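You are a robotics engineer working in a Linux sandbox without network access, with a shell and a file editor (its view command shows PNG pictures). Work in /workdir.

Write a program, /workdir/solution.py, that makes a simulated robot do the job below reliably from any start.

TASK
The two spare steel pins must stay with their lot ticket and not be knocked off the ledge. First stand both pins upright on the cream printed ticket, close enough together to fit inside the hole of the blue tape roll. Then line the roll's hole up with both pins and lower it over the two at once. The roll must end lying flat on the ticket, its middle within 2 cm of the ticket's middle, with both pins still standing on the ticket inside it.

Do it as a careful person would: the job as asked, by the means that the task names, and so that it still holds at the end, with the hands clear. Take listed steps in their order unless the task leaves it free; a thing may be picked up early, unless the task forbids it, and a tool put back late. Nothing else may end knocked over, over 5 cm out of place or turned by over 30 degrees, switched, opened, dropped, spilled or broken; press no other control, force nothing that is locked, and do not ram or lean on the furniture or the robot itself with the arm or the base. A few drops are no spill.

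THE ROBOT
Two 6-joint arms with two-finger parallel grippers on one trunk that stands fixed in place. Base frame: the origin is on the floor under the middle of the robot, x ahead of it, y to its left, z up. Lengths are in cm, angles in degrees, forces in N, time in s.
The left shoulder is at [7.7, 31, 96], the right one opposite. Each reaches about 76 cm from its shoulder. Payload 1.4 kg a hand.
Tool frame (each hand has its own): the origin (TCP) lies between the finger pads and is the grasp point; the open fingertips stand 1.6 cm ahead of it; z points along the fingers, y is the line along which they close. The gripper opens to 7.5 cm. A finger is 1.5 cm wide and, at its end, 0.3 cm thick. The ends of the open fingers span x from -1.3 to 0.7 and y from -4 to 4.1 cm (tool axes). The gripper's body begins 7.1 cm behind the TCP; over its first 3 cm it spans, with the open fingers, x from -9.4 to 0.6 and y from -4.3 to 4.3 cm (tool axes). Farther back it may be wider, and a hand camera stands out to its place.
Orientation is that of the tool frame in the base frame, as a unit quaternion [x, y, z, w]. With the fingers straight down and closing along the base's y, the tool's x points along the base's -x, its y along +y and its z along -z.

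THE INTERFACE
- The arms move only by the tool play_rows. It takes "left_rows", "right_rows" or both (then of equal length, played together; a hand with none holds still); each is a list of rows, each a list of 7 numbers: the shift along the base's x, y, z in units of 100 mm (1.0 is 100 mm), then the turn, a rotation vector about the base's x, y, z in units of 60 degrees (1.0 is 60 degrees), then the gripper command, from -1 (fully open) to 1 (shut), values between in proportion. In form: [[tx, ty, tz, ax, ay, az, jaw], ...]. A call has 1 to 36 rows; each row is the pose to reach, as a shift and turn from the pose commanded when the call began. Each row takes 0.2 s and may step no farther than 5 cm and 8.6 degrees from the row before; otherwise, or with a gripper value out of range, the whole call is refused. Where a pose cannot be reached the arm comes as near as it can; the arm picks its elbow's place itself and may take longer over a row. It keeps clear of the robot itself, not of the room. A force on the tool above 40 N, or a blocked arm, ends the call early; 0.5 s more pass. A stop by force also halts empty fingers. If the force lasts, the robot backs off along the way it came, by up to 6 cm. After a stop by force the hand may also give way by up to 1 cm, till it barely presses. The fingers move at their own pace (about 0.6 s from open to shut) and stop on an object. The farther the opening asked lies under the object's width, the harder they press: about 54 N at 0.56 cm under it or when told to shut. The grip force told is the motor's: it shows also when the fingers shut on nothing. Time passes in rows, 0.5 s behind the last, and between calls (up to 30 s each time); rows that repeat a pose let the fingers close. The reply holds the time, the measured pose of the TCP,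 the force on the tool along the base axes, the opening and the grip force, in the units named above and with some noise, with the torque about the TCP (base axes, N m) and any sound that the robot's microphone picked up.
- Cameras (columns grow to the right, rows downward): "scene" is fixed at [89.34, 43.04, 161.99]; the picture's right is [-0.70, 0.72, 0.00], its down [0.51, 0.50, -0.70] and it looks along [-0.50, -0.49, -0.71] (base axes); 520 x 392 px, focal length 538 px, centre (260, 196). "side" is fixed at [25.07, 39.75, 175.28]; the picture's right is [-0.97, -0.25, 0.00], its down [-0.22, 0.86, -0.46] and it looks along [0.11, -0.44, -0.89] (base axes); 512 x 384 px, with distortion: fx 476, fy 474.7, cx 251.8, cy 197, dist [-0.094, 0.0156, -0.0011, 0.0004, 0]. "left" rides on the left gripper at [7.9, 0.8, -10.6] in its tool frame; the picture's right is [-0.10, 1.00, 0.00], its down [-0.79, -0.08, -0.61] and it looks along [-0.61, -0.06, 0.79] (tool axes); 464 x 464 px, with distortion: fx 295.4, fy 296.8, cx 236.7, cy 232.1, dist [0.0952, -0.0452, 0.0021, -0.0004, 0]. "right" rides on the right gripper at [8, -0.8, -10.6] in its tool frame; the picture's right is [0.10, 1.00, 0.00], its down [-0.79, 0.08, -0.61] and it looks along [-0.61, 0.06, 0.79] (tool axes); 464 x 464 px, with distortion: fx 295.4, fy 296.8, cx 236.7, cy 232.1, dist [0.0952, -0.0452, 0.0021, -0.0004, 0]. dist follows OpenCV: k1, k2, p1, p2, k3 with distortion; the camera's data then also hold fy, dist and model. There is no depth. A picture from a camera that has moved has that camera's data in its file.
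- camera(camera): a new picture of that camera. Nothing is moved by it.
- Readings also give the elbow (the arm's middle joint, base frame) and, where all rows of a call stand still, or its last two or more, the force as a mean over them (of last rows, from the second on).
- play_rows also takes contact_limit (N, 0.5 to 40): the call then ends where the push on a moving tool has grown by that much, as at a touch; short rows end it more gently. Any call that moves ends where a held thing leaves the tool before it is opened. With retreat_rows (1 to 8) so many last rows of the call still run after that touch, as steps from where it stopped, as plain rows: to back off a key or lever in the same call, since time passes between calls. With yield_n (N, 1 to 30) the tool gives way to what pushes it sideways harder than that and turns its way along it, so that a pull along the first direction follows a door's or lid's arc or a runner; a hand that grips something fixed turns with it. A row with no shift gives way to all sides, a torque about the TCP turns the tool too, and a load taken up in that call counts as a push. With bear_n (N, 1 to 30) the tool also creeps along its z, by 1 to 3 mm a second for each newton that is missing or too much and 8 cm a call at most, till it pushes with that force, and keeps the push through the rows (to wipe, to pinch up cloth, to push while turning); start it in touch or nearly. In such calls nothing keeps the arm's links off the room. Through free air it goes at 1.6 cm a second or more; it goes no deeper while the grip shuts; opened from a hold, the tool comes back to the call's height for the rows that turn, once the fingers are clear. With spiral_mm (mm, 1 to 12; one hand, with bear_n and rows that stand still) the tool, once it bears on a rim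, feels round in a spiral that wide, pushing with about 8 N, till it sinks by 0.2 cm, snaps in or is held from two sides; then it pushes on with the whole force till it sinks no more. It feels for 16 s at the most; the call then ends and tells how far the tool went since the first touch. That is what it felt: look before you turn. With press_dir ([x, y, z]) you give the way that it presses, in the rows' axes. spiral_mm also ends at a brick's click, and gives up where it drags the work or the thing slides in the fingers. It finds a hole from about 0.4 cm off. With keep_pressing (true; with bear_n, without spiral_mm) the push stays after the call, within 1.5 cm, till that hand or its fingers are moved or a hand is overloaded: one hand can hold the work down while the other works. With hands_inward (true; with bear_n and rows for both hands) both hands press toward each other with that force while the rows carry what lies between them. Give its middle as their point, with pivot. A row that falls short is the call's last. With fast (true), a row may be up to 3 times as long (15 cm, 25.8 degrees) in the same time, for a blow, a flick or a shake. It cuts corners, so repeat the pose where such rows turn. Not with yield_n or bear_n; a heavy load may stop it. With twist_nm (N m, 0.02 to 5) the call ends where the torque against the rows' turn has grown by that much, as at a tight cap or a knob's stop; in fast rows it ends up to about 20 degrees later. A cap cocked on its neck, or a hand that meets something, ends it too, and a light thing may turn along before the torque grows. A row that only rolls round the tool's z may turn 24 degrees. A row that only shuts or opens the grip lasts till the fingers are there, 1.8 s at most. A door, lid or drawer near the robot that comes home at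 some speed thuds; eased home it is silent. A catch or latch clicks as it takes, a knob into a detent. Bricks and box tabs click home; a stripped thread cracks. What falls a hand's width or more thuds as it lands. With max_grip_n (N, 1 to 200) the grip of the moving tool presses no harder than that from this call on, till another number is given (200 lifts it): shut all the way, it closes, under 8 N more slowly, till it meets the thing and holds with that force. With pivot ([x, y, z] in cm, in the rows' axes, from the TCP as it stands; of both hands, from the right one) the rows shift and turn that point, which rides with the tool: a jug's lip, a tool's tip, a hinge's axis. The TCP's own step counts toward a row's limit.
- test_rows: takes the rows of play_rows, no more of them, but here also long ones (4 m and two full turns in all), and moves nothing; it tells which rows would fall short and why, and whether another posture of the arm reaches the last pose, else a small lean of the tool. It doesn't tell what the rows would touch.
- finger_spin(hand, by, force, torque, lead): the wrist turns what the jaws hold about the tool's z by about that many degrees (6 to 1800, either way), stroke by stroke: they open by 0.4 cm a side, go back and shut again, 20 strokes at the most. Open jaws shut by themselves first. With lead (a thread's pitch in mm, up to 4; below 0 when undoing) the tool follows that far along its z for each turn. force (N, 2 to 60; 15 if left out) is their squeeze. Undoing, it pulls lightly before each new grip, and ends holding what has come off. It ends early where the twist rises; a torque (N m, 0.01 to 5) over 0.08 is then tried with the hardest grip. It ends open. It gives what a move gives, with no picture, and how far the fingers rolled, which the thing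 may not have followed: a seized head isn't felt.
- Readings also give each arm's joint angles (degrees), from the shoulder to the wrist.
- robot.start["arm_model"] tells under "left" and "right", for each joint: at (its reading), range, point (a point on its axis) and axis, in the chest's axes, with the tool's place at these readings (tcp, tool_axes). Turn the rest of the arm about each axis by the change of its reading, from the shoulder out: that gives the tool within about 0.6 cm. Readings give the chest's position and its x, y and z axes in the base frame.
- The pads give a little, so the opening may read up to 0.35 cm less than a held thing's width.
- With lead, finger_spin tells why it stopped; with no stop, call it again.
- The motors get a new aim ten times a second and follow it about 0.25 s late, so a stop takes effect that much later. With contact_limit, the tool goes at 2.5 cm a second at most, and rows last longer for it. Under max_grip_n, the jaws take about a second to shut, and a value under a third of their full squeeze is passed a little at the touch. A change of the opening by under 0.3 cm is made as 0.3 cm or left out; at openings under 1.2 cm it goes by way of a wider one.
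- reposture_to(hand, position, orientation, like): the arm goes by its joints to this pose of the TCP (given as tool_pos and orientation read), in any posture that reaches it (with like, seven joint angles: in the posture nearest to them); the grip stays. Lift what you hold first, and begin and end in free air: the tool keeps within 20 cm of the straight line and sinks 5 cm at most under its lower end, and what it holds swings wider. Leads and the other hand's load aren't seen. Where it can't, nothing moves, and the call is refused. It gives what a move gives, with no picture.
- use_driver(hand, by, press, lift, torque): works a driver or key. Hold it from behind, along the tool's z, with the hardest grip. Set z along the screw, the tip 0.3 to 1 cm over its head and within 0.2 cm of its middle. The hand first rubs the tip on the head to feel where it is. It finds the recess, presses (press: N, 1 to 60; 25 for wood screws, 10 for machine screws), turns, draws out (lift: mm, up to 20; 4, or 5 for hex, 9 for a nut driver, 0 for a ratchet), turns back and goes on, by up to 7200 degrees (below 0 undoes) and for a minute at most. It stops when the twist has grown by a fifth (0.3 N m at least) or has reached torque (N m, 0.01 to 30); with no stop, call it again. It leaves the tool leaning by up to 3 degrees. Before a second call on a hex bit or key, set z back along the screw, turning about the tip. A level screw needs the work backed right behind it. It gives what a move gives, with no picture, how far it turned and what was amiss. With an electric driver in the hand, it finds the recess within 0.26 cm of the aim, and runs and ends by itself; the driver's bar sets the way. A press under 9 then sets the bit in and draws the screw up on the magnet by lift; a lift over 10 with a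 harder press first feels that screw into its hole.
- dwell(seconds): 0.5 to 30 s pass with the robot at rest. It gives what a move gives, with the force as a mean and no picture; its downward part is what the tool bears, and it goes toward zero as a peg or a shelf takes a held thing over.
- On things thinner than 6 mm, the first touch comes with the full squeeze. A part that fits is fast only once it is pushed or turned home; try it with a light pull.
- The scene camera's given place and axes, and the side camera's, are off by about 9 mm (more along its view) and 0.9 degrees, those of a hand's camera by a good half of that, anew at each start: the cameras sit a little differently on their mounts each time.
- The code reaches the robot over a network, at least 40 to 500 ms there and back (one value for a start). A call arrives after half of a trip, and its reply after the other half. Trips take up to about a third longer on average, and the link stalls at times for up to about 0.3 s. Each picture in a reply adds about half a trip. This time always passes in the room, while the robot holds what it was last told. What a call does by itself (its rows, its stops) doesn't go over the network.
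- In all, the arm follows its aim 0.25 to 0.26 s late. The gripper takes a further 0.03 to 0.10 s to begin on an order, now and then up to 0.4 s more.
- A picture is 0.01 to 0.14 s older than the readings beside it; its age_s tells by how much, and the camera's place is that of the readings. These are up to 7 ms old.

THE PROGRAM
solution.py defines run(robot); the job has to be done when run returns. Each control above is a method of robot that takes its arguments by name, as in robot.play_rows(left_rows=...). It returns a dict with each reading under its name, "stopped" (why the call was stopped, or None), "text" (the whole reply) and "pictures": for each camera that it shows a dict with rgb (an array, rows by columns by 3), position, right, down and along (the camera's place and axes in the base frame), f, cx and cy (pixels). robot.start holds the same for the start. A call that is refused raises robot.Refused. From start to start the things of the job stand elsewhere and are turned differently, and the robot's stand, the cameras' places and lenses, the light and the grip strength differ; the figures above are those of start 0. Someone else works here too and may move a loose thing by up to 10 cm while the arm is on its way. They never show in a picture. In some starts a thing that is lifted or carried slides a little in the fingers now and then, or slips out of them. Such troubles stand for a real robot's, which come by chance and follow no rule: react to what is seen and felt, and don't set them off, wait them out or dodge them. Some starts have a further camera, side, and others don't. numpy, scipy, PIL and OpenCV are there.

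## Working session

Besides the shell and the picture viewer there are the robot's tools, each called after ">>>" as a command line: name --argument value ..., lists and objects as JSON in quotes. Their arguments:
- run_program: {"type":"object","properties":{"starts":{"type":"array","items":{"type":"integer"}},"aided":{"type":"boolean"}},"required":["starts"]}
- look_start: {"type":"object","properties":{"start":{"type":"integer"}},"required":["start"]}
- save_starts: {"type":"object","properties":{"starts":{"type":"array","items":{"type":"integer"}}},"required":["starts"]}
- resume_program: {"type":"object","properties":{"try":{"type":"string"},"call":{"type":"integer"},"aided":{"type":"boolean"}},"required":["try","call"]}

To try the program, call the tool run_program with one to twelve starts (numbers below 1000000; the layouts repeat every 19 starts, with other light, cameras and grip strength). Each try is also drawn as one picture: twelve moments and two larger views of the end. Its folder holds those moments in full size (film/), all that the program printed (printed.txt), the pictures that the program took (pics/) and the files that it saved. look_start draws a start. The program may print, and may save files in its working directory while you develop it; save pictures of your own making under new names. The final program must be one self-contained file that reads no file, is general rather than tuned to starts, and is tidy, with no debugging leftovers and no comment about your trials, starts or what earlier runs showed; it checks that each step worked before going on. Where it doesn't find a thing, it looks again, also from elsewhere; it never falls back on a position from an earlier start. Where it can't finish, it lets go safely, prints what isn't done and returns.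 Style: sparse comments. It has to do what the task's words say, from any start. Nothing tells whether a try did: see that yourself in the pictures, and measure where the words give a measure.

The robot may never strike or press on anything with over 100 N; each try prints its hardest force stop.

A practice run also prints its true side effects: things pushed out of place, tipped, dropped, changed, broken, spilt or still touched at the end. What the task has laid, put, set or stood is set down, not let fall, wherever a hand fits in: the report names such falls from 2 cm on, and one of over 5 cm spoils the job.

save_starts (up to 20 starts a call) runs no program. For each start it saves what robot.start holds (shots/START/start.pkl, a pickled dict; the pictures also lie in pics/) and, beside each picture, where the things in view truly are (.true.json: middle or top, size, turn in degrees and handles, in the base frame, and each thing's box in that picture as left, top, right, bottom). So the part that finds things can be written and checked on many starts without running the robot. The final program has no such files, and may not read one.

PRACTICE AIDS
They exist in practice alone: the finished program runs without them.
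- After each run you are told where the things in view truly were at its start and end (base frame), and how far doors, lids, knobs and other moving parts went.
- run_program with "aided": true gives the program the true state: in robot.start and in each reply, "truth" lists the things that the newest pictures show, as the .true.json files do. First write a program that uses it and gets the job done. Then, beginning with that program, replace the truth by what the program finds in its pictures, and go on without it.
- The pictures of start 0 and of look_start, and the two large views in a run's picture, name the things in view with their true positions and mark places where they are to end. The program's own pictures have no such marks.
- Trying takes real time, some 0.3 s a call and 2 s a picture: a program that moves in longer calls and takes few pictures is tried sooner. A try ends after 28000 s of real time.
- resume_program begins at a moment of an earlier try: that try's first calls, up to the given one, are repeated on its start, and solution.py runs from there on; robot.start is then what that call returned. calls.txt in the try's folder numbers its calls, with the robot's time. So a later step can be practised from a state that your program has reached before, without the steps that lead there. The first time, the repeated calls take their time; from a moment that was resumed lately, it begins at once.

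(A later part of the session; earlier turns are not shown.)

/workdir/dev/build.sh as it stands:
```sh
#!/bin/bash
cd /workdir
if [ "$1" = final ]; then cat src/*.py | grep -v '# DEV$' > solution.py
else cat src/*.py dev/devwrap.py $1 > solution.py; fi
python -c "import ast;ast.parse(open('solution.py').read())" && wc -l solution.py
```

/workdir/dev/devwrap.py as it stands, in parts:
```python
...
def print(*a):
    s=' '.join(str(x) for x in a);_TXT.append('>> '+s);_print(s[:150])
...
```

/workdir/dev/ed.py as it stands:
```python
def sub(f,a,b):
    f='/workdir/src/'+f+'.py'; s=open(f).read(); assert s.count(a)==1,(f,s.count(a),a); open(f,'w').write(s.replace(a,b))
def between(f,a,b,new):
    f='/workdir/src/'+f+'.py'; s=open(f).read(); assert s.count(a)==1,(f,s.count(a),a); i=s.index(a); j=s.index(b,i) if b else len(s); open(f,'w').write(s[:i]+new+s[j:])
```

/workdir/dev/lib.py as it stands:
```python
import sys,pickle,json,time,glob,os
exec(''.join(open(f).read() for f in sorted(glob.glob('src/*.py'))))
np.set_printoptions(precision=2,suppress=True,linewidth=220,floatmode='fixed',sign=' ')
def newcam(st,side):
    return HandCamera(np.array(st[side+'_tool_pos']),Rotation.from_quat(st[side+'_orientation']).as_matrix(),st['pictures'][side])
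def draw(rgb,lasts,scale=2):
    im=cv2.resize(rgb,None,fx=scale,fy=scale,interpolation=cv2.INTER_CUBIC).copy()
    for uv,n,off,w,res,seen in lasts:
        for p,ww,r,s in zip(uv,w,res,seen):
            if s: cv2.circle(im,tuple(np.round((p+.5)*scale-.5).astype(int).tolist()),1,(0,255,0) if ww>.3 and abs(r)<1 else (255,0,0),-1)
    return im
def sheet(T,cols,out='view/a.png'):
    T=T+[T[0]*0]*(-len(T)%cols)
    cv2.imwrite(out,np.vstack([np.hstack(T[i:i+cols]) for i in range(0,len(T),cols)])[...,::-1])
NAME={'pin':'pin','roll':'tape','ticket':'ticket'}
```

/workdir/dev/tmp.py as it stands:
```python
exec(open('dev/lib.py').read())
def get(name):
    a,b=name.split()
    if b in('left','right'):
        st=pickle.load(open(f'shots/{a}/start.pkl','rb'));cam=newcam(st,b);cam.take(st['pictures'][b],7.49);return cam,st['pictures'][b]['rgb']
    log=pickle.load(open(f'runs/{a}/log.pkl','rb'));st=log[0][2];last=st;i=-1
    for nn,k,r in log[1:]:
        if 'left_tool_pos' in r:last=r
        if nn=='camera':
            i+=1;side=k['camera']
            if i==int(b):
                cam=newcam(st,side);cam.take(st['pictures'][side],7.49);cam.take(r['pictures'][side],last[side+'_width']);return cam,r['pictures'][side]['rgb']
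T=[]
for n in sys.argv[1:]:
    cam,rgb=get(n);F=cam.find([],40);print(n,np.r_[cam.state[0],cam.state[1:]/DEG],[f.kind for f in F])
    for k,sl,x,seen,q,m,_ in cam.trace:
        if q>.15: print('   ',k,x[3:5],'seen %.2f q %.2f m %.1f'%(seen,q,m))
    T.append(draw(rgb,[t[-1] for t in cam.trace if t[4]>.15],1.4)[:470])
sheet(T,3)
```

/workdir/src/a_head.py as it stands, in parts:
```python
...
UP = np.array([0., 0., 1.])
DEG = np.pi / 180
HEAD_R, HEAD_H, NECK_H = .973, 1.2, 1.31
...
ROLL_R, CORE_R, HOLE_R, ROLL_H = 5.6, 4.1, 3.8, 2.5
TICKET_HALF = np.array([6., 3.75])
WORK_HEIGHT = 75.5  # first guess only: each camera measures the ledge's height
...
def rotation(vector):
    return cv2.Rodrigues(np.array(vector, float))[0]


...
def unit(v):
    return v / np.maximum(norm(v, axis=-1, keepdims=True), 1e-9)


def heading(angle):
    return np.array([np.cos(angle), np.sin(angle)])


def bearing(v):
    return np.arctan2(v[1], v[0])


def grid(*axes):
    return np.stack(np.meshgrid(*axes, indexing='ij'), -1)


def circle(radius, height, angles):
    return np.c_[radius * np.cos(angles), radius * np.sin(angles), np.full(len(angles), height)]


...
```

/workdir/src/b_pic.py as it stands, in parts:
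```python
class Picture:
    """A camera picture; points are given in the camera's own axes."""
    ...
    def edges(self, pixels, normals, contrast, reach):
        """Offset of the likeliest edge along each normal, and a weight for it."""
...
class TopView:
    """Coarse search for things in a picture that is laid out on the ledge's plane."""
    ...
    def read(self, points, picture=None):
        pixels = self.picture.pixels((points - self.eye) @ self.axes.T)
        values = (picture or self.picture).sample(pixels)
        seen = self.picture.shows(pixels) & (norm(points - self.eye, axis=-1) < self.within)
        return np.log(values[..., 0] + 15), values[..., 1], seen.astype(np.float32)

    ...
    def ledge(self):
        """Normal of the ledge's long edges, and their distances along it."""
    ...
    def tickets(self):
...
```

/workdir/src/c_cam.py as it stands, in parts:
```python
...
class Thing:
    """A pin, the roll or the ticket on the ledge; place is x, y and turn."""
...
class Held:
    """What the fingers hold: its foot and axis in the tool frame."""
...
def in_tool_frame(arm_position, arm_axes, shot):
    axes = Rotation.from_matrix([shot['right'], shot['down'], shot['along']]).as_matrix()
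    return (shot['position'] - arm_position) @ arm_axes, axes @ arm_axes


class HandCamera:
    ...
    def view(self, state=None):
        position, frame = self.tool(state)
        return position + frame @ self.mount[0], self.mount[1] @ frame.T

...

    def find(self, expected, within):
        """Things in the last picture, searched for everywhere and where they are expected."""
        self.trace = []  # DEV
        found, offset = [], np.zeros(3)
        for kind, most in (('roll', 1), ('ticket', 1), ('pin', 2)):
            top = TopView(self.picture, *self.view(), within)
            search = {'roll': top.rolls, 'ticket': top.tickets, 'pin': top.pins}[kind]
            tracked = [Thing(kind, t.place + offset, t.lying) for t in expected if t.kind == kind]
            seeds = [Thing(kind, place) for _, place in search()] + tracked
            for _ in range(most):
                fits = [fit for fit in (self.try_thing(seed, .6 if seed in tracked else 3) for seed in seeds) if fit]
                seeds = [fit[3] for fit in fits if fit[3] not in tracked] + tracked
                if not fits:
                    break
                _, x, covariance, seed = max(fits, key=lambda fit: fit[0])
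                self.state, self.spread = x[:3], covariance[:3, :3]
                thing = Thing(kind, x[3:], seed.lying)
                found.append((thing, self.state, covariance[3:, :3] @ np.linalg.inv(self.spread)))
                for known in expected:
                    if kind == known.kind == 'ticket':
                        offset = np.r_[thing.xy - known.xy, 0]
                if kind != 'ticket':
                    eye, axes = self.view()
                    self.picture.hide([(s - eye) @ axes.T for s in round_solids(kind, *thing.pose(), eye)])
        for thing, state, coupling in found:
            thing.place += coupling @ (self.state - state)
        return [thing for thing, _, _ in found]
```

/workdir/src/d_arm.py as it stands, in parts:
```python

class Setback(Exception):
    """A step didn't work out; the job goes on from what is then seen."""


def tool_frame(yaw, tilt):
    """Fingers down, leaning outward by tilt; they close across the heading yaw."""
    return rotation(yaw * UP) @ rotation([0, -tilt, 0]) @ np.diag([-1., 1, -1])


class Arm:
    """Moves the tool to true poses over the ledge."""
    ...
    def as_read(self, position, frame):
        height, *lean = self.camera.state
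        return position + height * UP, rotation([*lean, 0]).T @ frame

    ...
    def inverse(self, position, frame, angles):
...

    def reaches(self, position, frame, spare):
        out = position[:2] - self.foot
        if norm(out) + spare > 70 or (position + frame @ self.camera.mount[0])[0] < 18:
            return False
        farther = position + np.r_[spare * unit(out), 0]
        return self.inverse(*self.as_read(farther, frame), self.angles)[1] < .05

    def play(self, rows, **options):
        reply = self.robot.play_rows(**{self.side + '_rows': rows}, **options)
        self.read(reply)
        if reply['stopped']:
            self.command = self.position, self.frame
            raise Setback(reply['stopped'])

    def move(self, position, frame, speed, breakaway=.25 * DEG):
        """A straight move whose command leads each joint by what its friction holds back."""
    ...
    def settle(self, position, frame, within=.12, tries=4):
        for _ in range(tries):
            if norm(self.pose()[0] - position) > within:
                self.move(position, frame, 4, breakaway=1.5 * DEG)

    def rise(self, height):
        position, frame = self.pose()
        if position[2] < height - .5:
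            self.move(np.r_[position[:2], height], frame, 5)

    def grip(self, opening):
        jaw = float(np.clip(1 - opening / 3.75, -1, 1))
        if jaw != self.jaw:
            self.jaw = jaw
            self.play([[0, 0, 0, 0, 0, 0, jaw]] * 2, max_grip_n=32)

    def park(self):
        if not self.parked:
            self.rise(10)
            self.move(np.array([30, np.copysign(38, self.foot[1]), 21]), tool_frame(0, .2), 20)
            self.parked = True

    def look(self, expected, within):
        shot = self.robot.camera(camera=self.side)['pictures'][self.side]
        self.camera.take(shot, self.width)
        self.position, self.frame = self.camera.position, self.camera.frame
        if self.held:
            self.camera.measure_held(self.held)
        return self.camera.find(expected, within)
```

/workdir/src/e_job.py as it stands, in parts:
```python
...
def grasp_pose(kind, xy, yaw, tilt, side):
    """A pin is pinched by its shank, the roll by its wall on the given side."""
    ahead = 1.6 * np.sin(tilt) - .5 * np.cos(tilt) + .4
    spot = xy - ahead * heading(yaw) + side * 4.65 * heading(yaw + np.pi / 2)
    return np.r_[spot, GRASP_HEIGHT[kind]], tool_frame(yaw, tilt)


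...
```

View /workdir/view/a.png

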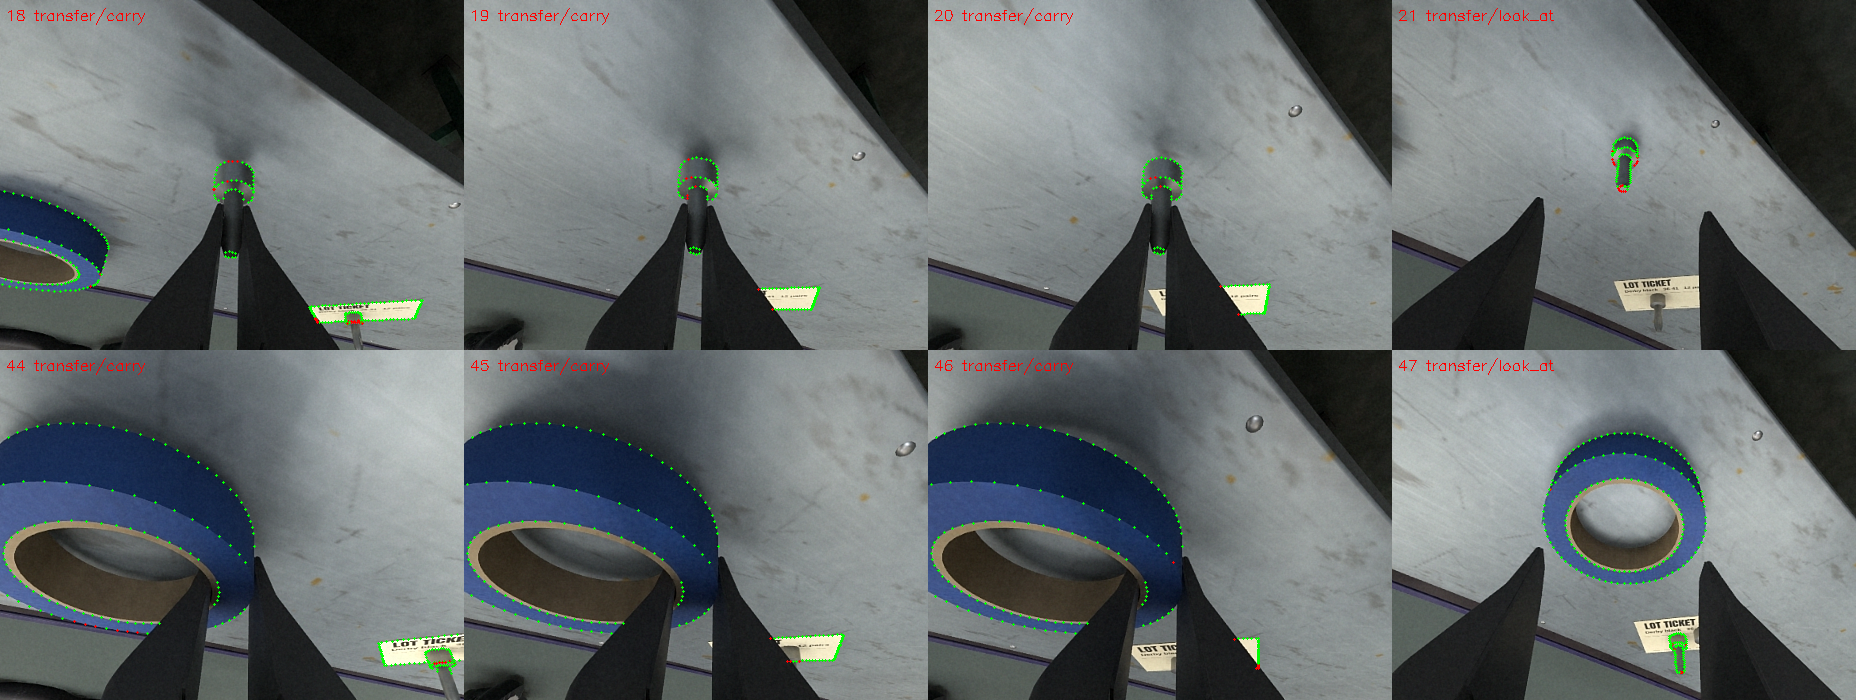

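```bash
cd /workdir && cat > /tmp/t.py <<'EOF'
exec(open('dev/lib.py').read())
class R: pass
r=R();r.start=pickle.load(open('shots/0/start.pkl','rb'));a=Arm(r,'left')
for tilt,sw in ((22,0),(33,0),(45,0),(22,45),(33,-45)):
    s='%d/%d: '%(tilt,sw)
    for d in (28,32,40,48,52,54,56,58,60,62,64,66):
        p,F=grasp_pose('pin',a.foot+d*heading(-.4),-.4+sw*DEG,tilt*DEG,0)
        q,m,J=a.inverse(*a.as_read(p,F),a.angles)
        s+=' %d:%s'%(d,'%.1f/%d/%d'%(np.linalg.svd(J)[1][-1],q[2]/DEG,np.minimum(q-a.limits[:,0],a.limits[:,1]-q).min()/DEG) if m<.05 else 'x')
    print(s)
t=time.time();a.inverse(*a.as_read(p,F),a.angles);print(time.time()-t)
EOF
python /tmp/t.py; grep -h "left the\|slip\|stopped" runs/00[2-7]*/printed.txt | cut -c1-250 | head
```

```text
22/0:  28:9.3/144/28 32:9.0/134/38 40:8.2/113/59 48:6.8/88/60 52:5.7/72/52 54:4.9/62/48 56:3.9/50/42 58:2.0/31/27 60:x 62:x 64:x 66:x
33/0:  28:8.4/156/16 32:8.6/146/26 40:8.4/127/45 48:7.7/104/68 52:7.0/91/71 54:6.6/84/68 56:6.1/76/63 58:5.4/67/59 60:4.5/56/52 62:3.1/41/37 64:x 66:x
45/0:  28:5.9/168/4 32:6.9/159/13 40:8.0/140/32 48:8.2/119/53 52:7.9/108/64 54:7.7/101/71 56:7.4/95/70 58:7.1/88/66 60:6.6/80/62 62:6.0/72/58 64:5.3/62/53 66:4.1/50/46
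22/45:  28:8.9/139/33 32:8.7/130/42 40:7.8/108/61 48:6.3/81/50 52:5.0/63/41 54:4.0/52/36 56:2.4/35/27 58:x 60:x 62:x 64:x 66:x
33/-45:  28:8.0/147/25 32:8.0/138/34 40:7.7/117/55 48:6.8/93/61 52:6.0/79/57 54:5.4/70/53 56:4.7/60/48 58:3.6/48/42 60:1.5/26/22 62:x 64:x 66:x
0.011066436767578125
taken ['stopped', 'text', 'taken', 'truth', 'pictures']
t 69.5 cmd [54 -6 75] err [-0.12  0.12  4.21] [-0.13  0.57 -0.19] F [-0.2, 0.6, 0.7] w 0.0 stopped in row 4 (right hand): the force on the tool changed by as much as was asked; the commanded pose now lies on the row's line, as far along as the tool g
stopped in row 4 (right hand): the force on the tool changed by as much as was asked; the commanded pose now lies on the row's line, as far along as the tool got
stopped in row 6 (right hand): the held thing left the tool; the commanded pose is now the measured one
stopped in row 8 (left hand): the held thing left the tool; the commanded pose is now the measured one
{'stopped': None, 'right hand would fall short': "row 2, 3 (row 2: the arm would meet the robot's body; short by 1.0 cm and 0.0 degrees; no clear posture reaches the last pose from here)", 'pictures': {}} right hand would fall short: row 2, 3 (row 2:
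```

```bash
cd /workdir && cp -r src src_v1 && python - <<'EOF'
exec(open('dev/ed.py').read())
between('d_arm',"    def reaches(self","    def play(self",'''    def strain(self, position, frame):
        """0 for an easy pose, over STRAINED where the arm is too stretched to be steered well."""
        if norm(position[:2] - self.foot) > 68 or (position + frame @ self.camera.mount[0])[0] < 18:
            return np.inf
        _, miss, jacobian = self.inverse(*self.as_read(position, frame), self.angles)
        return np.inf if miss > .05 else max(5.5 - np.linalg.svd(jacobian, compute_uv=False)[-1], 0) ** 2

''')
sub('d_arm',"def look(self, expected, within):","def look(self, expected):")
sub('d_arm',"self.camera.find(expected, within)","self.camera.find(expected)")
sub('c_cam',"def find(self, expected, within):","def find(self, expected):")
sub('c_cam',"        found, offset = [], np.zeros(3)\n","""        found, offset = [], np.zeros(3)
        eye = self.view()[0]
        within = np.clip(2.3 * eye[2], 22, 38)
        expected = [thing for thing in expected if norm(thing.pose()[0] - eye) < within]
""")
sub('d_arm','''

class Setback''','''

STRAINED = 8.5


class Setback''')
EOF
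sed -i 's/cam.find(\[\],40)/cam.find([])/' dev/ev5.py dev/tmp.py
cat > src/e_job.py <<'EOF'


SPACING = 3.0  # between the two pins' axes
LOW, HIGH = 1.5, 5.7  # a carried thing's height over the ledge, and when it passes over the pins
ABOVE = 7.1  # the tool's height at which the fingertips clear a standing pin
GRASP_HEIGHT = {'pin': 3.6, 'roll': 2.25}
GRIPPED = {'pin': (.6, 1.2), 'roll': (1.4, 2.3)}
OPENINGS = {'pin': (4.4, 3.0, 2.0), 'roll': (4.6, 3.6, 3.0)}
FOOTPRINT = {'pin': 1.5, 'roll': ROLL_R, 'ticket': 7}
# Rows of views along the ledge: distance from its near edge, the hand's swing, and places in y.
SWEEP = ((4, 0, (30, 10, -10, -30)), (18, 0, (-20, -1, 20, 38, -38)), (7, .5, (-38, -20, 1, 20, 38)))

Stance = namedtuple('Stance', 'cost yaw opening')
Plan = namedtuple('Plan', 'cost arm tilt side take put')


def grasp_pose(kind, xy, yaw, tilt, side):
    """A pin is pinched by its shank, the roll by its wall on the given side."""
    ahead = 1.6 * np.sin(tilt) - .5 * np.cos(tilt) + .4
    spot = xy - ahead * heading(yaw) + side * 4.65 * heading(yaw + np.pi / 2)
    return np.r_[spot, GRASP_HEIGHT[kind]], tool_frame(yaw, tilt)


def hand_points(opening):
    """Points on the fingers and on the camera's housing, in the tool frame."""
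    sections = ((1.6, -.65, .27), (.8, -1.4, .4), (0, -2.1, .55), (-1, -3, .75), (-2, -3.9, 1.1), (-3, -5.2, 1.5))
    fingers = [(x, side * (opening / 2 + y), z) for z, far, thick in sections
               for x in np.linspace(far, .5, 4) for y in (0, thick) for side in (1, -1)]
    ball = unit(grid(*[[-1, 0, 1.]] * 3).reshape(-1, 3))
    return np.r_[fingers, [8.5, 0, -11.4] + ball * [3, 3.8, 3]]


def load_points(kind, height):
    """Points round the foot of a carried thing."""
    radii = (HOLE_R, 4.7, ROLL_R) if kind == 'roll' else (HEAD_R,)
    return np.vstack([circle(radius, height, np.arange(24) * 15 * DEG) for radius in radii])


def clearance(points, obstacles):
    return np.min([np.full(points.shape[:-1], 9.)] + [thing.gap(points) for thing in obstacles], (0, -1))


def middle_of(things):
    return np.mean([thing.xy for thing in things], 0)


class Job:
    def __init__(self, robot):
        self.robot = robot
        self.arms = [Arm(robot, 'left'), Arm(robot, 'right')]
        self.things = []
        self.ledge = None
        self.pin_line = None
        self.roll_set_down = False
        self.setbacks = 0
        self.failed_searches = 0

    # What is known

    def all(self, kind):
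        return [thing for thing in self.things if thing.kind == kind]

    def one(self, kind):
        if not self.all(kind):
            raise Setback(f'lost sight of the {kind}')
        return self.all(kind)[0]

    def lacking(self):
        held = [arm.held.kind for arm in self.arms if arm.held]
        return [kind for kind, count in (('ticket', 1), ('roll', 1), ('pin', 2))
                if len(self.all(kind)) + held.count(kind) < count]

    def obstacles(self, but=None):
        return [thing for thing in self.things if thing.kind != 'ticket' and thing is not but]

    def inset(self, spots):
        """How far spots lie within the ledge's long edges."""
        normal, near, far = self.ledge
        return np.minimum(spots @ normal - near, far - spots @ normal)

    def follow_ticket(self, found):
        """Each view is off by a little, so the ticket and what is on it are shifted as one."""
        for ticket in self.all('ticket'):
            riders = [thing for thing in self.obstacles() if norm(thing.xy - ticket.xy) < 5]
            known = [thing for thing in riders if thing.kind == 'pin']
            seen = [thing for thing in found if thing.kind == 'pin' and norm(thing.xy - ticket.xy) < 6]
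            shifts = [thing.xy - ticket.xy for thing in found if thing.kind == 'ticket']
            if not shifts and seen and len(seen) == len(known):
                shifts = [middle_of(seen) - middle_of(known)]
            shift = min(shifts or [a.xy - b.xy for a in seen for b in known], key=norm, default=np.zeros(2))
            if norm(shift) < 5:
                for thing in [ticket] + riders:
                    thing.xy[:] += shift

    def look(self, arm):
        for thing in self.things:
            thing.in_view = False
        found = arm.look(self.things)
        self.follow_ticket(found)
        for kind in ('ticket', 'roll', 'pin'):
            new = [thing for thing in found if thing.kind == kind]
            pairs = sorted(((norm(a.xy - b.xy), a, b) for a in new for b in self.all(kind)), key=lambda p: p[0])
            for distance, thing, known in pairs:
                if thing in new and not known.in_view and (distance < 5 or kind not in self.lacking()):
                    known.place, known.lying, known.in_view = thing.place, thing.lying, True
                    new.remove(thing)
            for thing in new:
                if kind in self.lacking():
                    thing.in_view = True
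                    self.things.append(thing)
        self.note(arm)  # DEV

    def nearest_arm(self, xy):
        return min(self.arms, key=lambda arm: norm(xy - arm.foot))

    def look_at(self, xy, arm=None, height=11, swing=0):
        arm = arm or self.nearest_arm(xy)
        for other in self.arms:
            if other is not arm:
                other.park()
        yaw = bearing(xy - arm.foot) + swing
        for tilt in np.arange(8, 50, 7):
            pose = np.r_[xy - .25 * tilt * heading(yaw), height], tool_frame(yaw, tilt * DEG)
            if arm.strain(*pose) < 2.5:
                arm.rise(ABOVE)
                arm.grip(7.5)
                arm.move(*pose, 20)
                self.look(arm)
                return

    def hints(self):
        """Where the scene camera sees things; it is only good to a few cm."""
        shot = self.robot.camera(camera='scene')['pictures']['scene']
        eye, axes = in_tool_frame(WORK_HEIGHT * UP, np.eye(3), shot)
        top = TopView(Picture(shot), eye, axes, 300)
        normal, near, far = top.ledge()
        hints = [('ticket', place[:2]) for score, place in top.tickets() if score > .45]
        rolls = [place[:2] for score, place in top.rolls() if score > .4]
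        hints += [('roll', xy) for xy in rolls]
        hints += [('pin', place[:2]) for score, place in top.pins()
                  if score > .45 and place[:2] @ normal < far - 1.5 and all(norm(place[:2] - xy) > 7 for xy in rolls)]
        return (normal, near, far), [(kind, xy) for kind, xy in hints if near < xy @ normal < far and abs(xy[1]) < 52]

    def search(self):
        """Look with the hands where the scene camera suggests, then all along the ledge."""
        for arm in self.arms:
            arm.park()
        (normal, near, far), hints = self.hints()
        self.ledge = self.ledge or (normal, near, far)
        for kind, xy in hints:
            if kind in self.lacking() and not any(norm(thing.xy - xy) < 3 for thing in self.all(kind)):
                self.look_at(xy)
        for kind, xy in hints:
            if kind == 'ticket' and self.all(kind) and norm(self.one(kind).xy - xy) < 9:
                shift = (self.one(kind).xy - xy) @ normal
                self.ledge = normal, near + shift, far + shift
        normal, near, far = self.ledge
        for depth, swing, places in SWEEP:
            for y in places:
                if self.lacking():
                    self.look_at(np.array([(near + depth - y * normal[1]) / normal[0], y]), None, 15, swing)
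        self.failed_searches += bool(self.lacking())

    def check_ticket(self, arm):
        """See the ticket and all that should be on it; what isn't seen from any side is gone."""
        ticket = self.one('ticket')
        unseen = [thing for thing in self.things if norm(thing.xy - ticket.xy) < 6]
        for swing in (.5, -.5, 0):
            if unseen:
                self.look_at(ticket.xy, arm, 11, swing * np.sign(arm.foot[1]))
                unseen = [thing for thing in unseen if not thing.in_view]
        self.things = [thing for thing in self.things if thing not in unseen]

    def placed_pins(self):
        """The pins that can stay where they stand."""
        middle = self.one('ticket').xy
        pins = [pin for pin in self.all('pin') if not pin.lying]
        if len(pins) == 2 and norm(pins[0].xy - pins[1].xy) < SPACING + .9 and norm(middle_of(pins) - middle) < 1:
            return pins
        return sorted((pin for pin in pins if abs(norm(pin.xy - middle) - SPACING / 2) < .7),
                      key=lambda pin: pin.xy[0])[-1:]

    def undone(self):
        """What the task still lacks."""
        if self.lacking():
            return ['not found: ' + ', '.join(self.lacking())]
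        ticket, roll = self.one('ticket'), self.one('roll')
        standing = [pin for pin in self.all('pin') if not pin.lying and
                    (abs(rotation(-ticket.place[2] * UP)[:2, :2] @ (pin.xy - ticket.xy)) < TICKET_HALF - .5).all()]
        checks = {'both pins standing on the ticket': len(standing) == 2,
                  'both pins inside the roll': all(norm(pin.xy - roll.xy) < HOLE_R - .6 for pin in self.all('pin')),
                  'the roll laid on the middle of the ticket': self.roll_set_down and norm(roll.xy - ticket.xy) < 1.5}
        return [name for name, holds in checks.items() if not holds]

    # Planning

    def stance(self, arm, kind, xy, tilt, side, obstacles, must_see):
        """The best heading and opening for the hand at a place; after setbacks others are preferred."""
        options = []
        for swing in np.arange(-60, 61, 15) * DEG:
            yaw = bearing(xy - arm.foot) + swing
            position, frame = grasp_pose(kind, xy, yaw, tilt, side)
            cost = ((swing - (0, 0, .5, -.5)[self.setbacks % 4]) / .6) ** 2
            if must_see:
                sight = np.linspace(np.r_[xy, .5], position + frame @ arm.camera.mount[0], 25)
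                cost += 4 * max(1 - clearance(sight, obstacles), 0)
            gaps = [clearance(hand_points(opening) @ frame.T + position, obstacles) for opening in OPENINGS[kind]]
            options += sorted(Stance(cost + 5 * max(1.3 - gap, 0) ** 2 + .3 * rank, yaw, opening)
                              for rank, (opening, gap) in enumerate(zip(OPENINGS[kind], gaps)) if gap > .25)[:1]
        best = Stance(np.inf, 0, 0)
        for option in sorted(options):
            if option.cost < best.cost:
                strain = arm.strain(*grasp_pose(kind, xy, option.yaw, tilt, side))
                if strain < STRAINED / 2:
                    best = min(best, option._replace(cost=option.cost + 1.5 * strain))
        return best

    def plan(self, arms, kind, origin, goal, obstacles):
        """The easiest way for one arm to take a thing and put it at the goal; it costs inf if there is none."""
        best = Plan(np.inf, *[None] * 5)
        for tilt in (22, 28, 33, 39, 45):
            for arm in arms:
                farthest = max(norm(origin - arm.foot), norm(goal - arm.foot))
                cost = ((tilt - 22) / 10) ** 2 + farthest / 10 - .5 * (not arm.parked)
                for side in (1, -1) if kind == 'roll' else (0,):
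                    if farthest < 52 + .4 * tilt and cost - 1 < best.cost:
                        take, put = (self.stance(arm, kind, xy, tilt * DEG, side, obstacles, xy is origin)
                                     for xy in (origin, goal))
                        behind = side * unit(origin - goal) @ heading(put.yaw + np.pi / 2)
                        if cost + take.cost + put.cost + behind < best.cost:
                            best = Plan(cost + take.cost + put.cost + behind, arm, tilt * DEG, side, take, put)
        return best

    def free_spot(self, thing, goal):
        """Room on the ledge from where the arm that reaches the goal best can fetch a thing."""
        spots = grid(np.arange(30, 70, 1.5), np.arange(-36, 37, 1.5)).reshape(-1, 2)
        room = self.inset(spots) - FOOTPRINT[thing.kind] + 1
        for other in self.things:
            if other is not thing:
                room = np.minimum(room, norm(spots - other.xy, axis=1) - FOOTPRINT[thing.kind] - FOOTPRINT[other.kind])
        stretch = np.max([norm(spots - self.nearest_arm(xy).foot, axis=1) for xy in (thing.xy, goal)], 0)
        cost = np.maximum(stretch, 48) + .15 * norm(spots - thing.xy, axis=1) + 3 * np.maximum(5 - room, 0) ** 2
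        return spots[np.argmin(cost)]

    def choose(self, arms, thing, goal):
        """A plan to the goal, or to a spot where the thing is out of the way and can be taken anew."""
        obstacles = self.obstacles(thing)
        spot = self.free_spot(thing, self.one('ticket').xy)
        plan = self.plan(arms, thing.kind, thing.xy, spot if goal is None else goal(), obstacles)
        if goal and plan.cost > 9 and norm(spot - thing.xy) > 4:
            first = self.plan(arms, thing.kind, thing.xy, spot, obstacles)
            if first.cost + min(self.plan(self.arms, thing.kind, spot, goal(), obstacles).cost, 50) < plan.cost:
                plan, goal = first, None
        if plan.arm is None:
            raise Setback(f'no way to move the {thing.kind}')
        return plan, None if goal else spot

    def slot(self, pin):
        """A pin's place: across the ticket's middle from the other, in line with the fingers that bring the roll."""
        middle = self.one('ticket').xy
        for other in self.all('pin'):
            if other is not pin and norm(other.xy - middle) < 4.5:
                return middle + max(SPACING - norm(other.xy - middle), 1.2) * unit(middle - other.xy)
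        if self.pin_line is None:
            plan = self.plan(self.arms, 'roll', self.one('roll').xy, middle, [])
            self.pin_line = heading(plan.put.yaw if plan.cost < 12 else bearing(middle - self.nearest_arm(middle).foot))
        return middle + SPACING / 2 * self.pin_line

    def between_pins(self):
        pins = [pin for pin in self.all('pin') if not pin.lying]
        if len(pins) < 2 or norm(pins[0].xy - pins[1].xy) > SPACING + 1.3:
            raise Setback('the pins no longer stand in their places')
        return middle_of(pins)

    def next_move(self):
        """The thing to move next and a function that gives its goal; without one it is moved aside."""
        placed, roll, ticket = self.placed_pins(), self.one('roll'), self.one('ticket')
        if len(placed) == 2:
            return roll, self.between_pins
        pin = min((pin for pin in self.all('pin') if pin not in placed), key=lambda pin: norm(pin.xy - ticket.xy))
        if norm(roll.xy - ticket.xy) < 9.5 or norm(roll.xy - pin.xy) < 7.5:
            return roll, None
        return pin, lambda: self.slot(pin)

    # Handling

    def pick(self, thing, plan):
        arm, planned = plan.arm, thing.xy.copy()

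        def aim():
            return grasp_pose(thing.kind, thing.xy, plan.take.yaw, plan.tilt, plan.side)

        arm.grip(plan.take.opening)
        for height, within in ((ABOVE, .7), (GRASP_HEIGHT[thing.kind], .35)):
            for _ in range(3):
                position, frame = aim()
                arm.move(np.r_[position[:2], height], frame, 10 if height == ABOVE else 4)
                self.look(arm)
                if (height == ABOVE and not thing.in_view) or norm(thing.xy - planned) > 3:
                    raise Setback(f'the {thing.kind} is not where it was')
                if norm(np.r_[aim()[0][:2], height] - arm.pose()[0]) < within:
                    break
        arm.settle(*aim())
        position, frame = arm.pose()
        base, axis = thing.pose()
        arm.grip(0)
        least, most = GRIPPED[thing.kind]
        if not least < arm.width < most:
            arm.grip(plan.take.opening)
            thing.in_view = False
            raise Setback(f'the fingers did not get the {thing.kind} right')
        base = (base - position) @ frame
        base[1] = -4.6 * plan.side
        arm.held = Held(thing.kind, base, axis @ frame)
        self.things.remove(thing)
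        self.roll_set_down = False
        arm.move(position + LOW * UP, frame, 3)
        self.look(arm)

    @staticmethod
    def holding_pose(plan, xy, height, yaw):
        """The tool's pose that has the held thing upright with its foot at a place."""
        held, frame = plan.arm.held, tool_frame(yaw, plan.tilt)
        righting = np.cross(frame @ held.axis, UP)
        frame = rotation(unit(righting) * min(np.arcsin(norm(righting)), 15 * DEG)) @ frame
        radius = ROLL_R if held.kind == 'roll' else HEAD_R
        return np.r_[xy, height + radius * norm((frame @ held.axis)[:2])] - frame @ held.base, frame

    @staticmethod
    def whereabouts(arm):
        """The held thing's foot, and the hand's heading."""
        position, frame = arm.pose()
        return position + frame @ arm.held.base, bearing(frame[:, 1]) - np.pi / 2

    def route(self, plan, goal, height):
        """The next corner on a way round the other things, the way's length and its narrowest gap."""
        arm = plan.arm
        foot, yaw = self.whereabouts(arm)
        position, frame = self.holding_pose(plan, np.zeros(2), height, 0)
        body = np.r_[hand_points(arm.width)[::3] @ frame.T + position, load_points(arm.held.kind, height)[-24:]]
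        corners = (foot[:2] + goal) / 2 + grid(*[np.arange(-18, 19, 3)] * 2).reshape(-1, 2)
        stretch = max(norm(foot[:2] - arm.foot), norm(goal - arm.foot), 52)
        usable = (self.inset(corners) > 4) & (norm(corners - arm.foot, axis=1) < stretch)
        corners = np.r_[[goal], corners[usable]]
        first, second = norm(corners - foot[:2], axis=1), norm(corners - goal, axis=1)
        share = np.linspace(0, 1, 31)
        gone = share * (first + second)[:, None]
        way = (foot[:2] + np.minimum(gone, first[:, None])[..., None] * unit(corners - foot[:2])[:, None]
               + np.maximum(gone - first[:, None], 0)[..., None] * unit(goal - corners)[:, None])
        turned = np.stack([body @ rotation((yaw + s * (plan.put.yaw - yaw)) * UP).T for s in share])
        gaps = clearance(turned + np.pad(way, ((0, 0), (0, 0), (0, 1)))[:, :, None], self.obstacles())
        cost = (first + second) * (1 + (np.maximum(3.5 - gaps, 0) ** 3).mean(1))
        best = np.argmin(cost + .5 * (second > 0) + 100 * ((first < 2.5) & (second > 0)))
        return corners[best], first[best] + second[best], gaps[best].min()

    def carry(self, plan, goal):
        """Bring the held thing over goal() just clear of the ledge, looking after each short leg."""
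        arm, height = plan.arm, LOW
        foot, yaw = self.whereabouts(arm)
        if arm.held.kind == 'roll' and any(norm(pin.xy - foot[:2]) < ROLL_R + 1.2 for pin in self.all('pin')):
            height = HIGH
            arm.move(*self.holding_pose(plan, foot[:2], HIGH, yaw), 3)
            self.look(arm)
        for _ in range(14):
            foot, yaw = self.whereabouts(arm)
            if norm(goal() - foot[:2]) < .6 and abs(plan.put.yaw - yaw) < 5 * DEG:
                return
            corner, length, gap = self.route(plan, goal(), height)
            if gap < .2:
                break
            leg = min(norm(corner - foot[:2]), length if length < 5 else min(9, length - 3))
            turn = (plan.put.yaw - yaw) * min(leg / max(length - 3, leg, .1), 1)
            pose = self.holding_pose(plan, foot[:2] + leg * unit(corner - foot[:2]), height, yaw + turn)
            if arm.strain(*pose) > STRAINED:
                break
            arm.move(*pose, 7)
            self.look(arm)
        raise Setback(f'no free way for the {arm.held.kind}')

    def hover(self, plan, goal, height, within):
        """Hold the thing over goal(), correcting from fresh pictures."""
        arm = plan.arm
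        for attempt in range(5):
            pose = self.holding_pose(plan, goal(), height, plan.put.yaw)
            miss = norm(pose[0] - arm.pose()[0])
            if attempt and miss < within * (1 if attempt < 3 else 2):
                return
            if attempt == 4 or arm.strain(*pose) > STRAINED:
                raise Setback(f'the {arm.held.kind} could not be lined up')
            if miss > .5:
                arm.move(*pose, 4)
            arm.settle(*pose, within / 2, 2)
            self.look(arm)

    def set_down(self, plan, xy):
        arm = plan.arm
        pose = self.holding_pose(plan, xy, -.08, self.whereabouts(arm)[1])
        arm.move(*pose, 2)
        if arm.pose()[0][2] > pose[0][2] + .2:
            arm.settle(*pose, tries=1)
        self.things.append(Thing(arm.held.kind, [*self.whereabouts(arm)[0][:2], 0]))
        arm.held = None
        arm.grip(plan.put.opening)
        arm.rise(ABOVE + .3)

    def beside_pins(self, plan):
        """From the pins to where the roll waits, with the pins in the camera's view."""
        middle, here = self.between_pins(), self.whereabouts(plan.arm)[0][:2]
        options = []
        for swing in np.arange(-90, 91, 15) * DEG:
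            offset = 10.5 * heading(plan.put.yaw - plan.side * np.pi / 2 + swing)
            cost = 10 * swing ** 2 + .5 * norm(middle + offset - here) + max(6 - self.inset(middle + offset), 0) ** 2
            strain = plan.arm.strain(*self.holding_pose(plan, middle + offset, HIGH, plan.put.yaw))
            if strain < STRAINED / 2:
                options.append((cost + 2 * strain, tuple(offset)))
        if not options:
            raise Setback('no room beside the pins')
        return np.array(min(options)[1])

    def lower_over_pins(self, plan):
        offset = self.beside_pins(plan)
        self.carry(plan, lambda: self.between_pins() + offset)
        self.hover(plan, lambda: self.between_pins() + offset, HIGH, .4)
        if not all(pin.in_view for pin in self.all('pin')):
            raise Setback('the pins are not in view')
        for height, within in ((HIGH, .35), (3, .3), (.8, .25)):
            self.hover(plan, self.between_pins, height, within)
        self.set_down(plan, self.between_pins())
        self.roll_set_down = True

    def stand_on_ticket(self, plan, goal):
        self.carry(plan, goal)
        if not self.one('ticket').in_view:
            self.things.remove(self.one('ticket'))
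            raise Setback('the ticket is not where it was')
        self.hover(plan, goal, .8, .25)
        self.set_down(plan, goal())

    def step(self):
        """Find what is lacking, or make the next move as far as one arm can."""
        if self.lacking():
            self.search()
            return
        thing, goal = self.next_move()
        arm = self.choose(self.arms, thing, goal)[0].arm
        if not thing.in_view or arm.parked or norm(arm.pose()[0][:2] - thing.xy) > 12:
            self.look_at(thing.xy, arm)
        if not thing.in_view:
            self.look_at(thing.xy, arm, 15, .5)
        if not thing.in_view:
            self.things.remove(thing)
            raise Setback(f'the {thing.kind} is not where it was')
        if self.next_move()[0] is not thing:
            return
        plan, spot = self.choose([arm], *self.next_move())
        self.say(thing, plan, spot)  # DEV
        self.pick(thing, plan)
        if spot is not None:
            self.carry(plan, lambda: spot)
            self.set_down(plan, spot)
            self.look_at(spot, arm)
            return
        if thing.kind == 'roll':
            self.lower_over_pins(plan)
        else:
            self.stand_on_ticket(plan, goal)
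        self.check_ticket(arm)

    def let_go(self, arm):
        """Put down what is still held on the nearest free spot, and take the hand up."""
        if arm.held:
            kind, (foot, yaw) = arm.held.kind, self.whereabouts(arm)
            if arm.width < GRIPPED[kind][0] / 2:
                arm.held = None
                self.things.append(Thing(kind, [*foot[:2], 0]))
            else:
                stance = Stance(0, yaw, OPENINGS[kind][-1])
                plan = Plan(0, arm, np.arcsin(arm.pose()[1][:2, 2] @ heading(yaw)), 0, stance, stance)
                spots = foot[:2] + grid(*[np.arange(-12, 13, 1.5)] * 2).reshape(-1, 2)
                gaps = clearance(load_points(kind, 0) + np.pad(spots, ((0, 0), (0, 1)))[:, None], self.obstacles())
                cost = (norm(spots - foot[:2], axis=1) + 20 * np.maximum(.7 - gaps, 0) + 10 * (self.inset(spots) < 2)
                        + np.maximum(norm(spots - arm.foot, axis=1) - norm(foot[:2] - arm.foot), 0))
                spot = spots[np.argmin(cost)]
                if norm(spot - foot[:2]) > .1:
                    for xy in (foot[:2], spot):
                        arm.move(*self.holding_pose(plan, xy, HIGH, yaw), 4)
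                self.set_down(plan, spot)
            for thing in self.things:
                thing.in_view = False
        arm.rise(ABOVE)

    def attempt(self, action, *arguments):
        try:
            action(*arguments)
            return True
        except (Setback, self.robot.Refused) as setback:
            print('Setback:', setback)
            self.setbacks += 1
            return False

    def work(self):
        for _ in range(24):
            if not self.undone() or self.failed_searches == 2:
                break
            if self.attempt(self.step):
                self.setbacks = 0
            elif not all(any(self.attempt(self.let_go, arm) for _ in range(3)) for arm in self.arms):
                break
        for arm in self.arms:
            if arm.held:
                self.attempt(arm.grip, OPENINGS[arm.held.kind][-1])
            self.attempt(arm.park)
        print('Not done: ' + '; '.join(self.undone()) if self.undone() else 'Done.')


def run(robot):
    Job(robot).work()
EOF
cat > dev/plan1.py <<'EOF'
exec(open('dev/lib.py').read())
class R: pass
for i in range(19):
    r=R();r.start=pickle.load(open(f'shots/{i}/start.pkl','rb'));J=Job(r)
    for a in J.arms:a.parked=True
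    T=json.load(open(f'shots/{i}/pics/000_scene.true.json'))['things']
    J.things=[Thing([k for k in NAME if NAME[k] in t['name']][0],[*t['centre'][:2],0]) for t in T]
    J.ledge=J.hints.__func__ and (np.array([1.,0]),min(t.xy[0] for t in J.things)-2,min(t.xy[0] for t in J.things)+28)
    s='%2d'%i;t0=time.time()
    for _ in range(7):
        th,goal=J.next_move();p,spot=J.choose(J.arms,th,goal)
        s+=' | %s %s t%d s%d c%.1f%s'%(th.kind[0],p.arm.side[0],round(p.tilt/DEG),p.side,p.cost,'' if spot is None else ' >%d,%d'%tuple(spot))
        th.xy[:]=goal() if spot is None else spot
        if th.kind=='roll' and spot is None:break
    print(s,'%.0fs'%(time.time()-t0))
EOF
python dev/plan1.py
```

```text
 0 | p l t22 s0 c5.1 | p r t22 s0 c5.2 | r r t28 s1 c5.4 1s
 1 | p l t22 s0 c4.9 | p l t28 s0 c5.8 | r r t22 s1 c4.3 >49,0 | r l t22 s1 c4.9 0s
 2 | p r t39 s0 c9.0 | p r t28 s0 c6.4 | r r t33 s1 c6.9 2s
 3 | p l t28 s0 c6.0 | p r t28 s0 c6.0 | r r t28 s1 c6.1 1s
 4 | p l t22 s0 c5.2 | p l t28 s0 c7.6 | r r t39 s1 c9.3 3s
 5 | p l t28 s0 c6.0 | p l t28 s0 c7.1 | r r t22 s1 c3.8 >45,-3 | r l t28 s1 c7.4 1s
 6 | p l t22 s0 c5.1 | p l t22 s0 c5.2 | r l t39 s1 c9.0 1s
 7 | p l t28 s0 c5.9 | p r t28 s0 c6.0 | r r t28 s1 c6.4 1s
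 8 | p l t22 s0 c4.9 | p l t33 s0 c7.3 | r l t39 s1 c8.6 1s
 9 | p l t22 s0 c4.9 | p l t22 s0 c4.6 | r r t22 s1 c3.7 >42,-1 | r l t22 s1 c4.4 1s
10 | p l t28 s0 c6.5 | p r t33 s0 c7.0 | r r t33 s1 c6.7 1s
11 | p l t22 s0 c4.9 | p l t28 s0 c5.9 | r l t39 s1 c8.4 1s
12 | p l t22 s0 c5.2 | p l t33 s0 c7.7 | r r t22 s1 c4.2 >46,0 | r l t22 s1 c4.7 1s
13 | p l t33 s0 c7.0 | p r t28 s0 c5.8 | r r t28 s1 c5.5 1s
14 | p l t22 s0 c5.3 | p r t22 s0 c5.6 | r r t28 s1 c5.5 0s
15 | p l t22 s0 c4.9 | p r t22 s0 c5.0 | r r t22 s1 c4.8 0s
16 | p l t22 s0 c5.0 | p l t22 s0 c4.7 | r r t22 s1 c4.2 >48,0 | r l t22 s1 c4.7 1s
17 | p l t33 s0 c7.1 | p l t28 s0 c5.9 | r l t33 s1 c7.7 2s
18 | p l t22 s0 c4.6 | p l t22 s0 c4.3 | r l t33 s1 c7.3 2s
```

```bash
cd /workdir && dev/build.sh && cat > dev/res.py <<'EOF'
import sys,glob,re,os
for d in sorted(glob.glob('runs/%s_start*'%sys.argv[1]),key=lambda d:int(d.split('start')[1])):
    print(d,sorted(os.listdir(d)));break
EOF
python dev/res.py 010; cat runs/010_start3/calls.txt | head -5
```

```text
1276 solution.py
runs/010_start3 ['calls.txt', 'film', 'film.png', 'log.pkl', 'pics', 'printed.txt', 'solution.py', 'trace.txt']
1 2.3 s play_rows
2 5.1 s play_rows
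3 5.3 s camera
4 10.7 s play_rows
5 10.9 s camera
```

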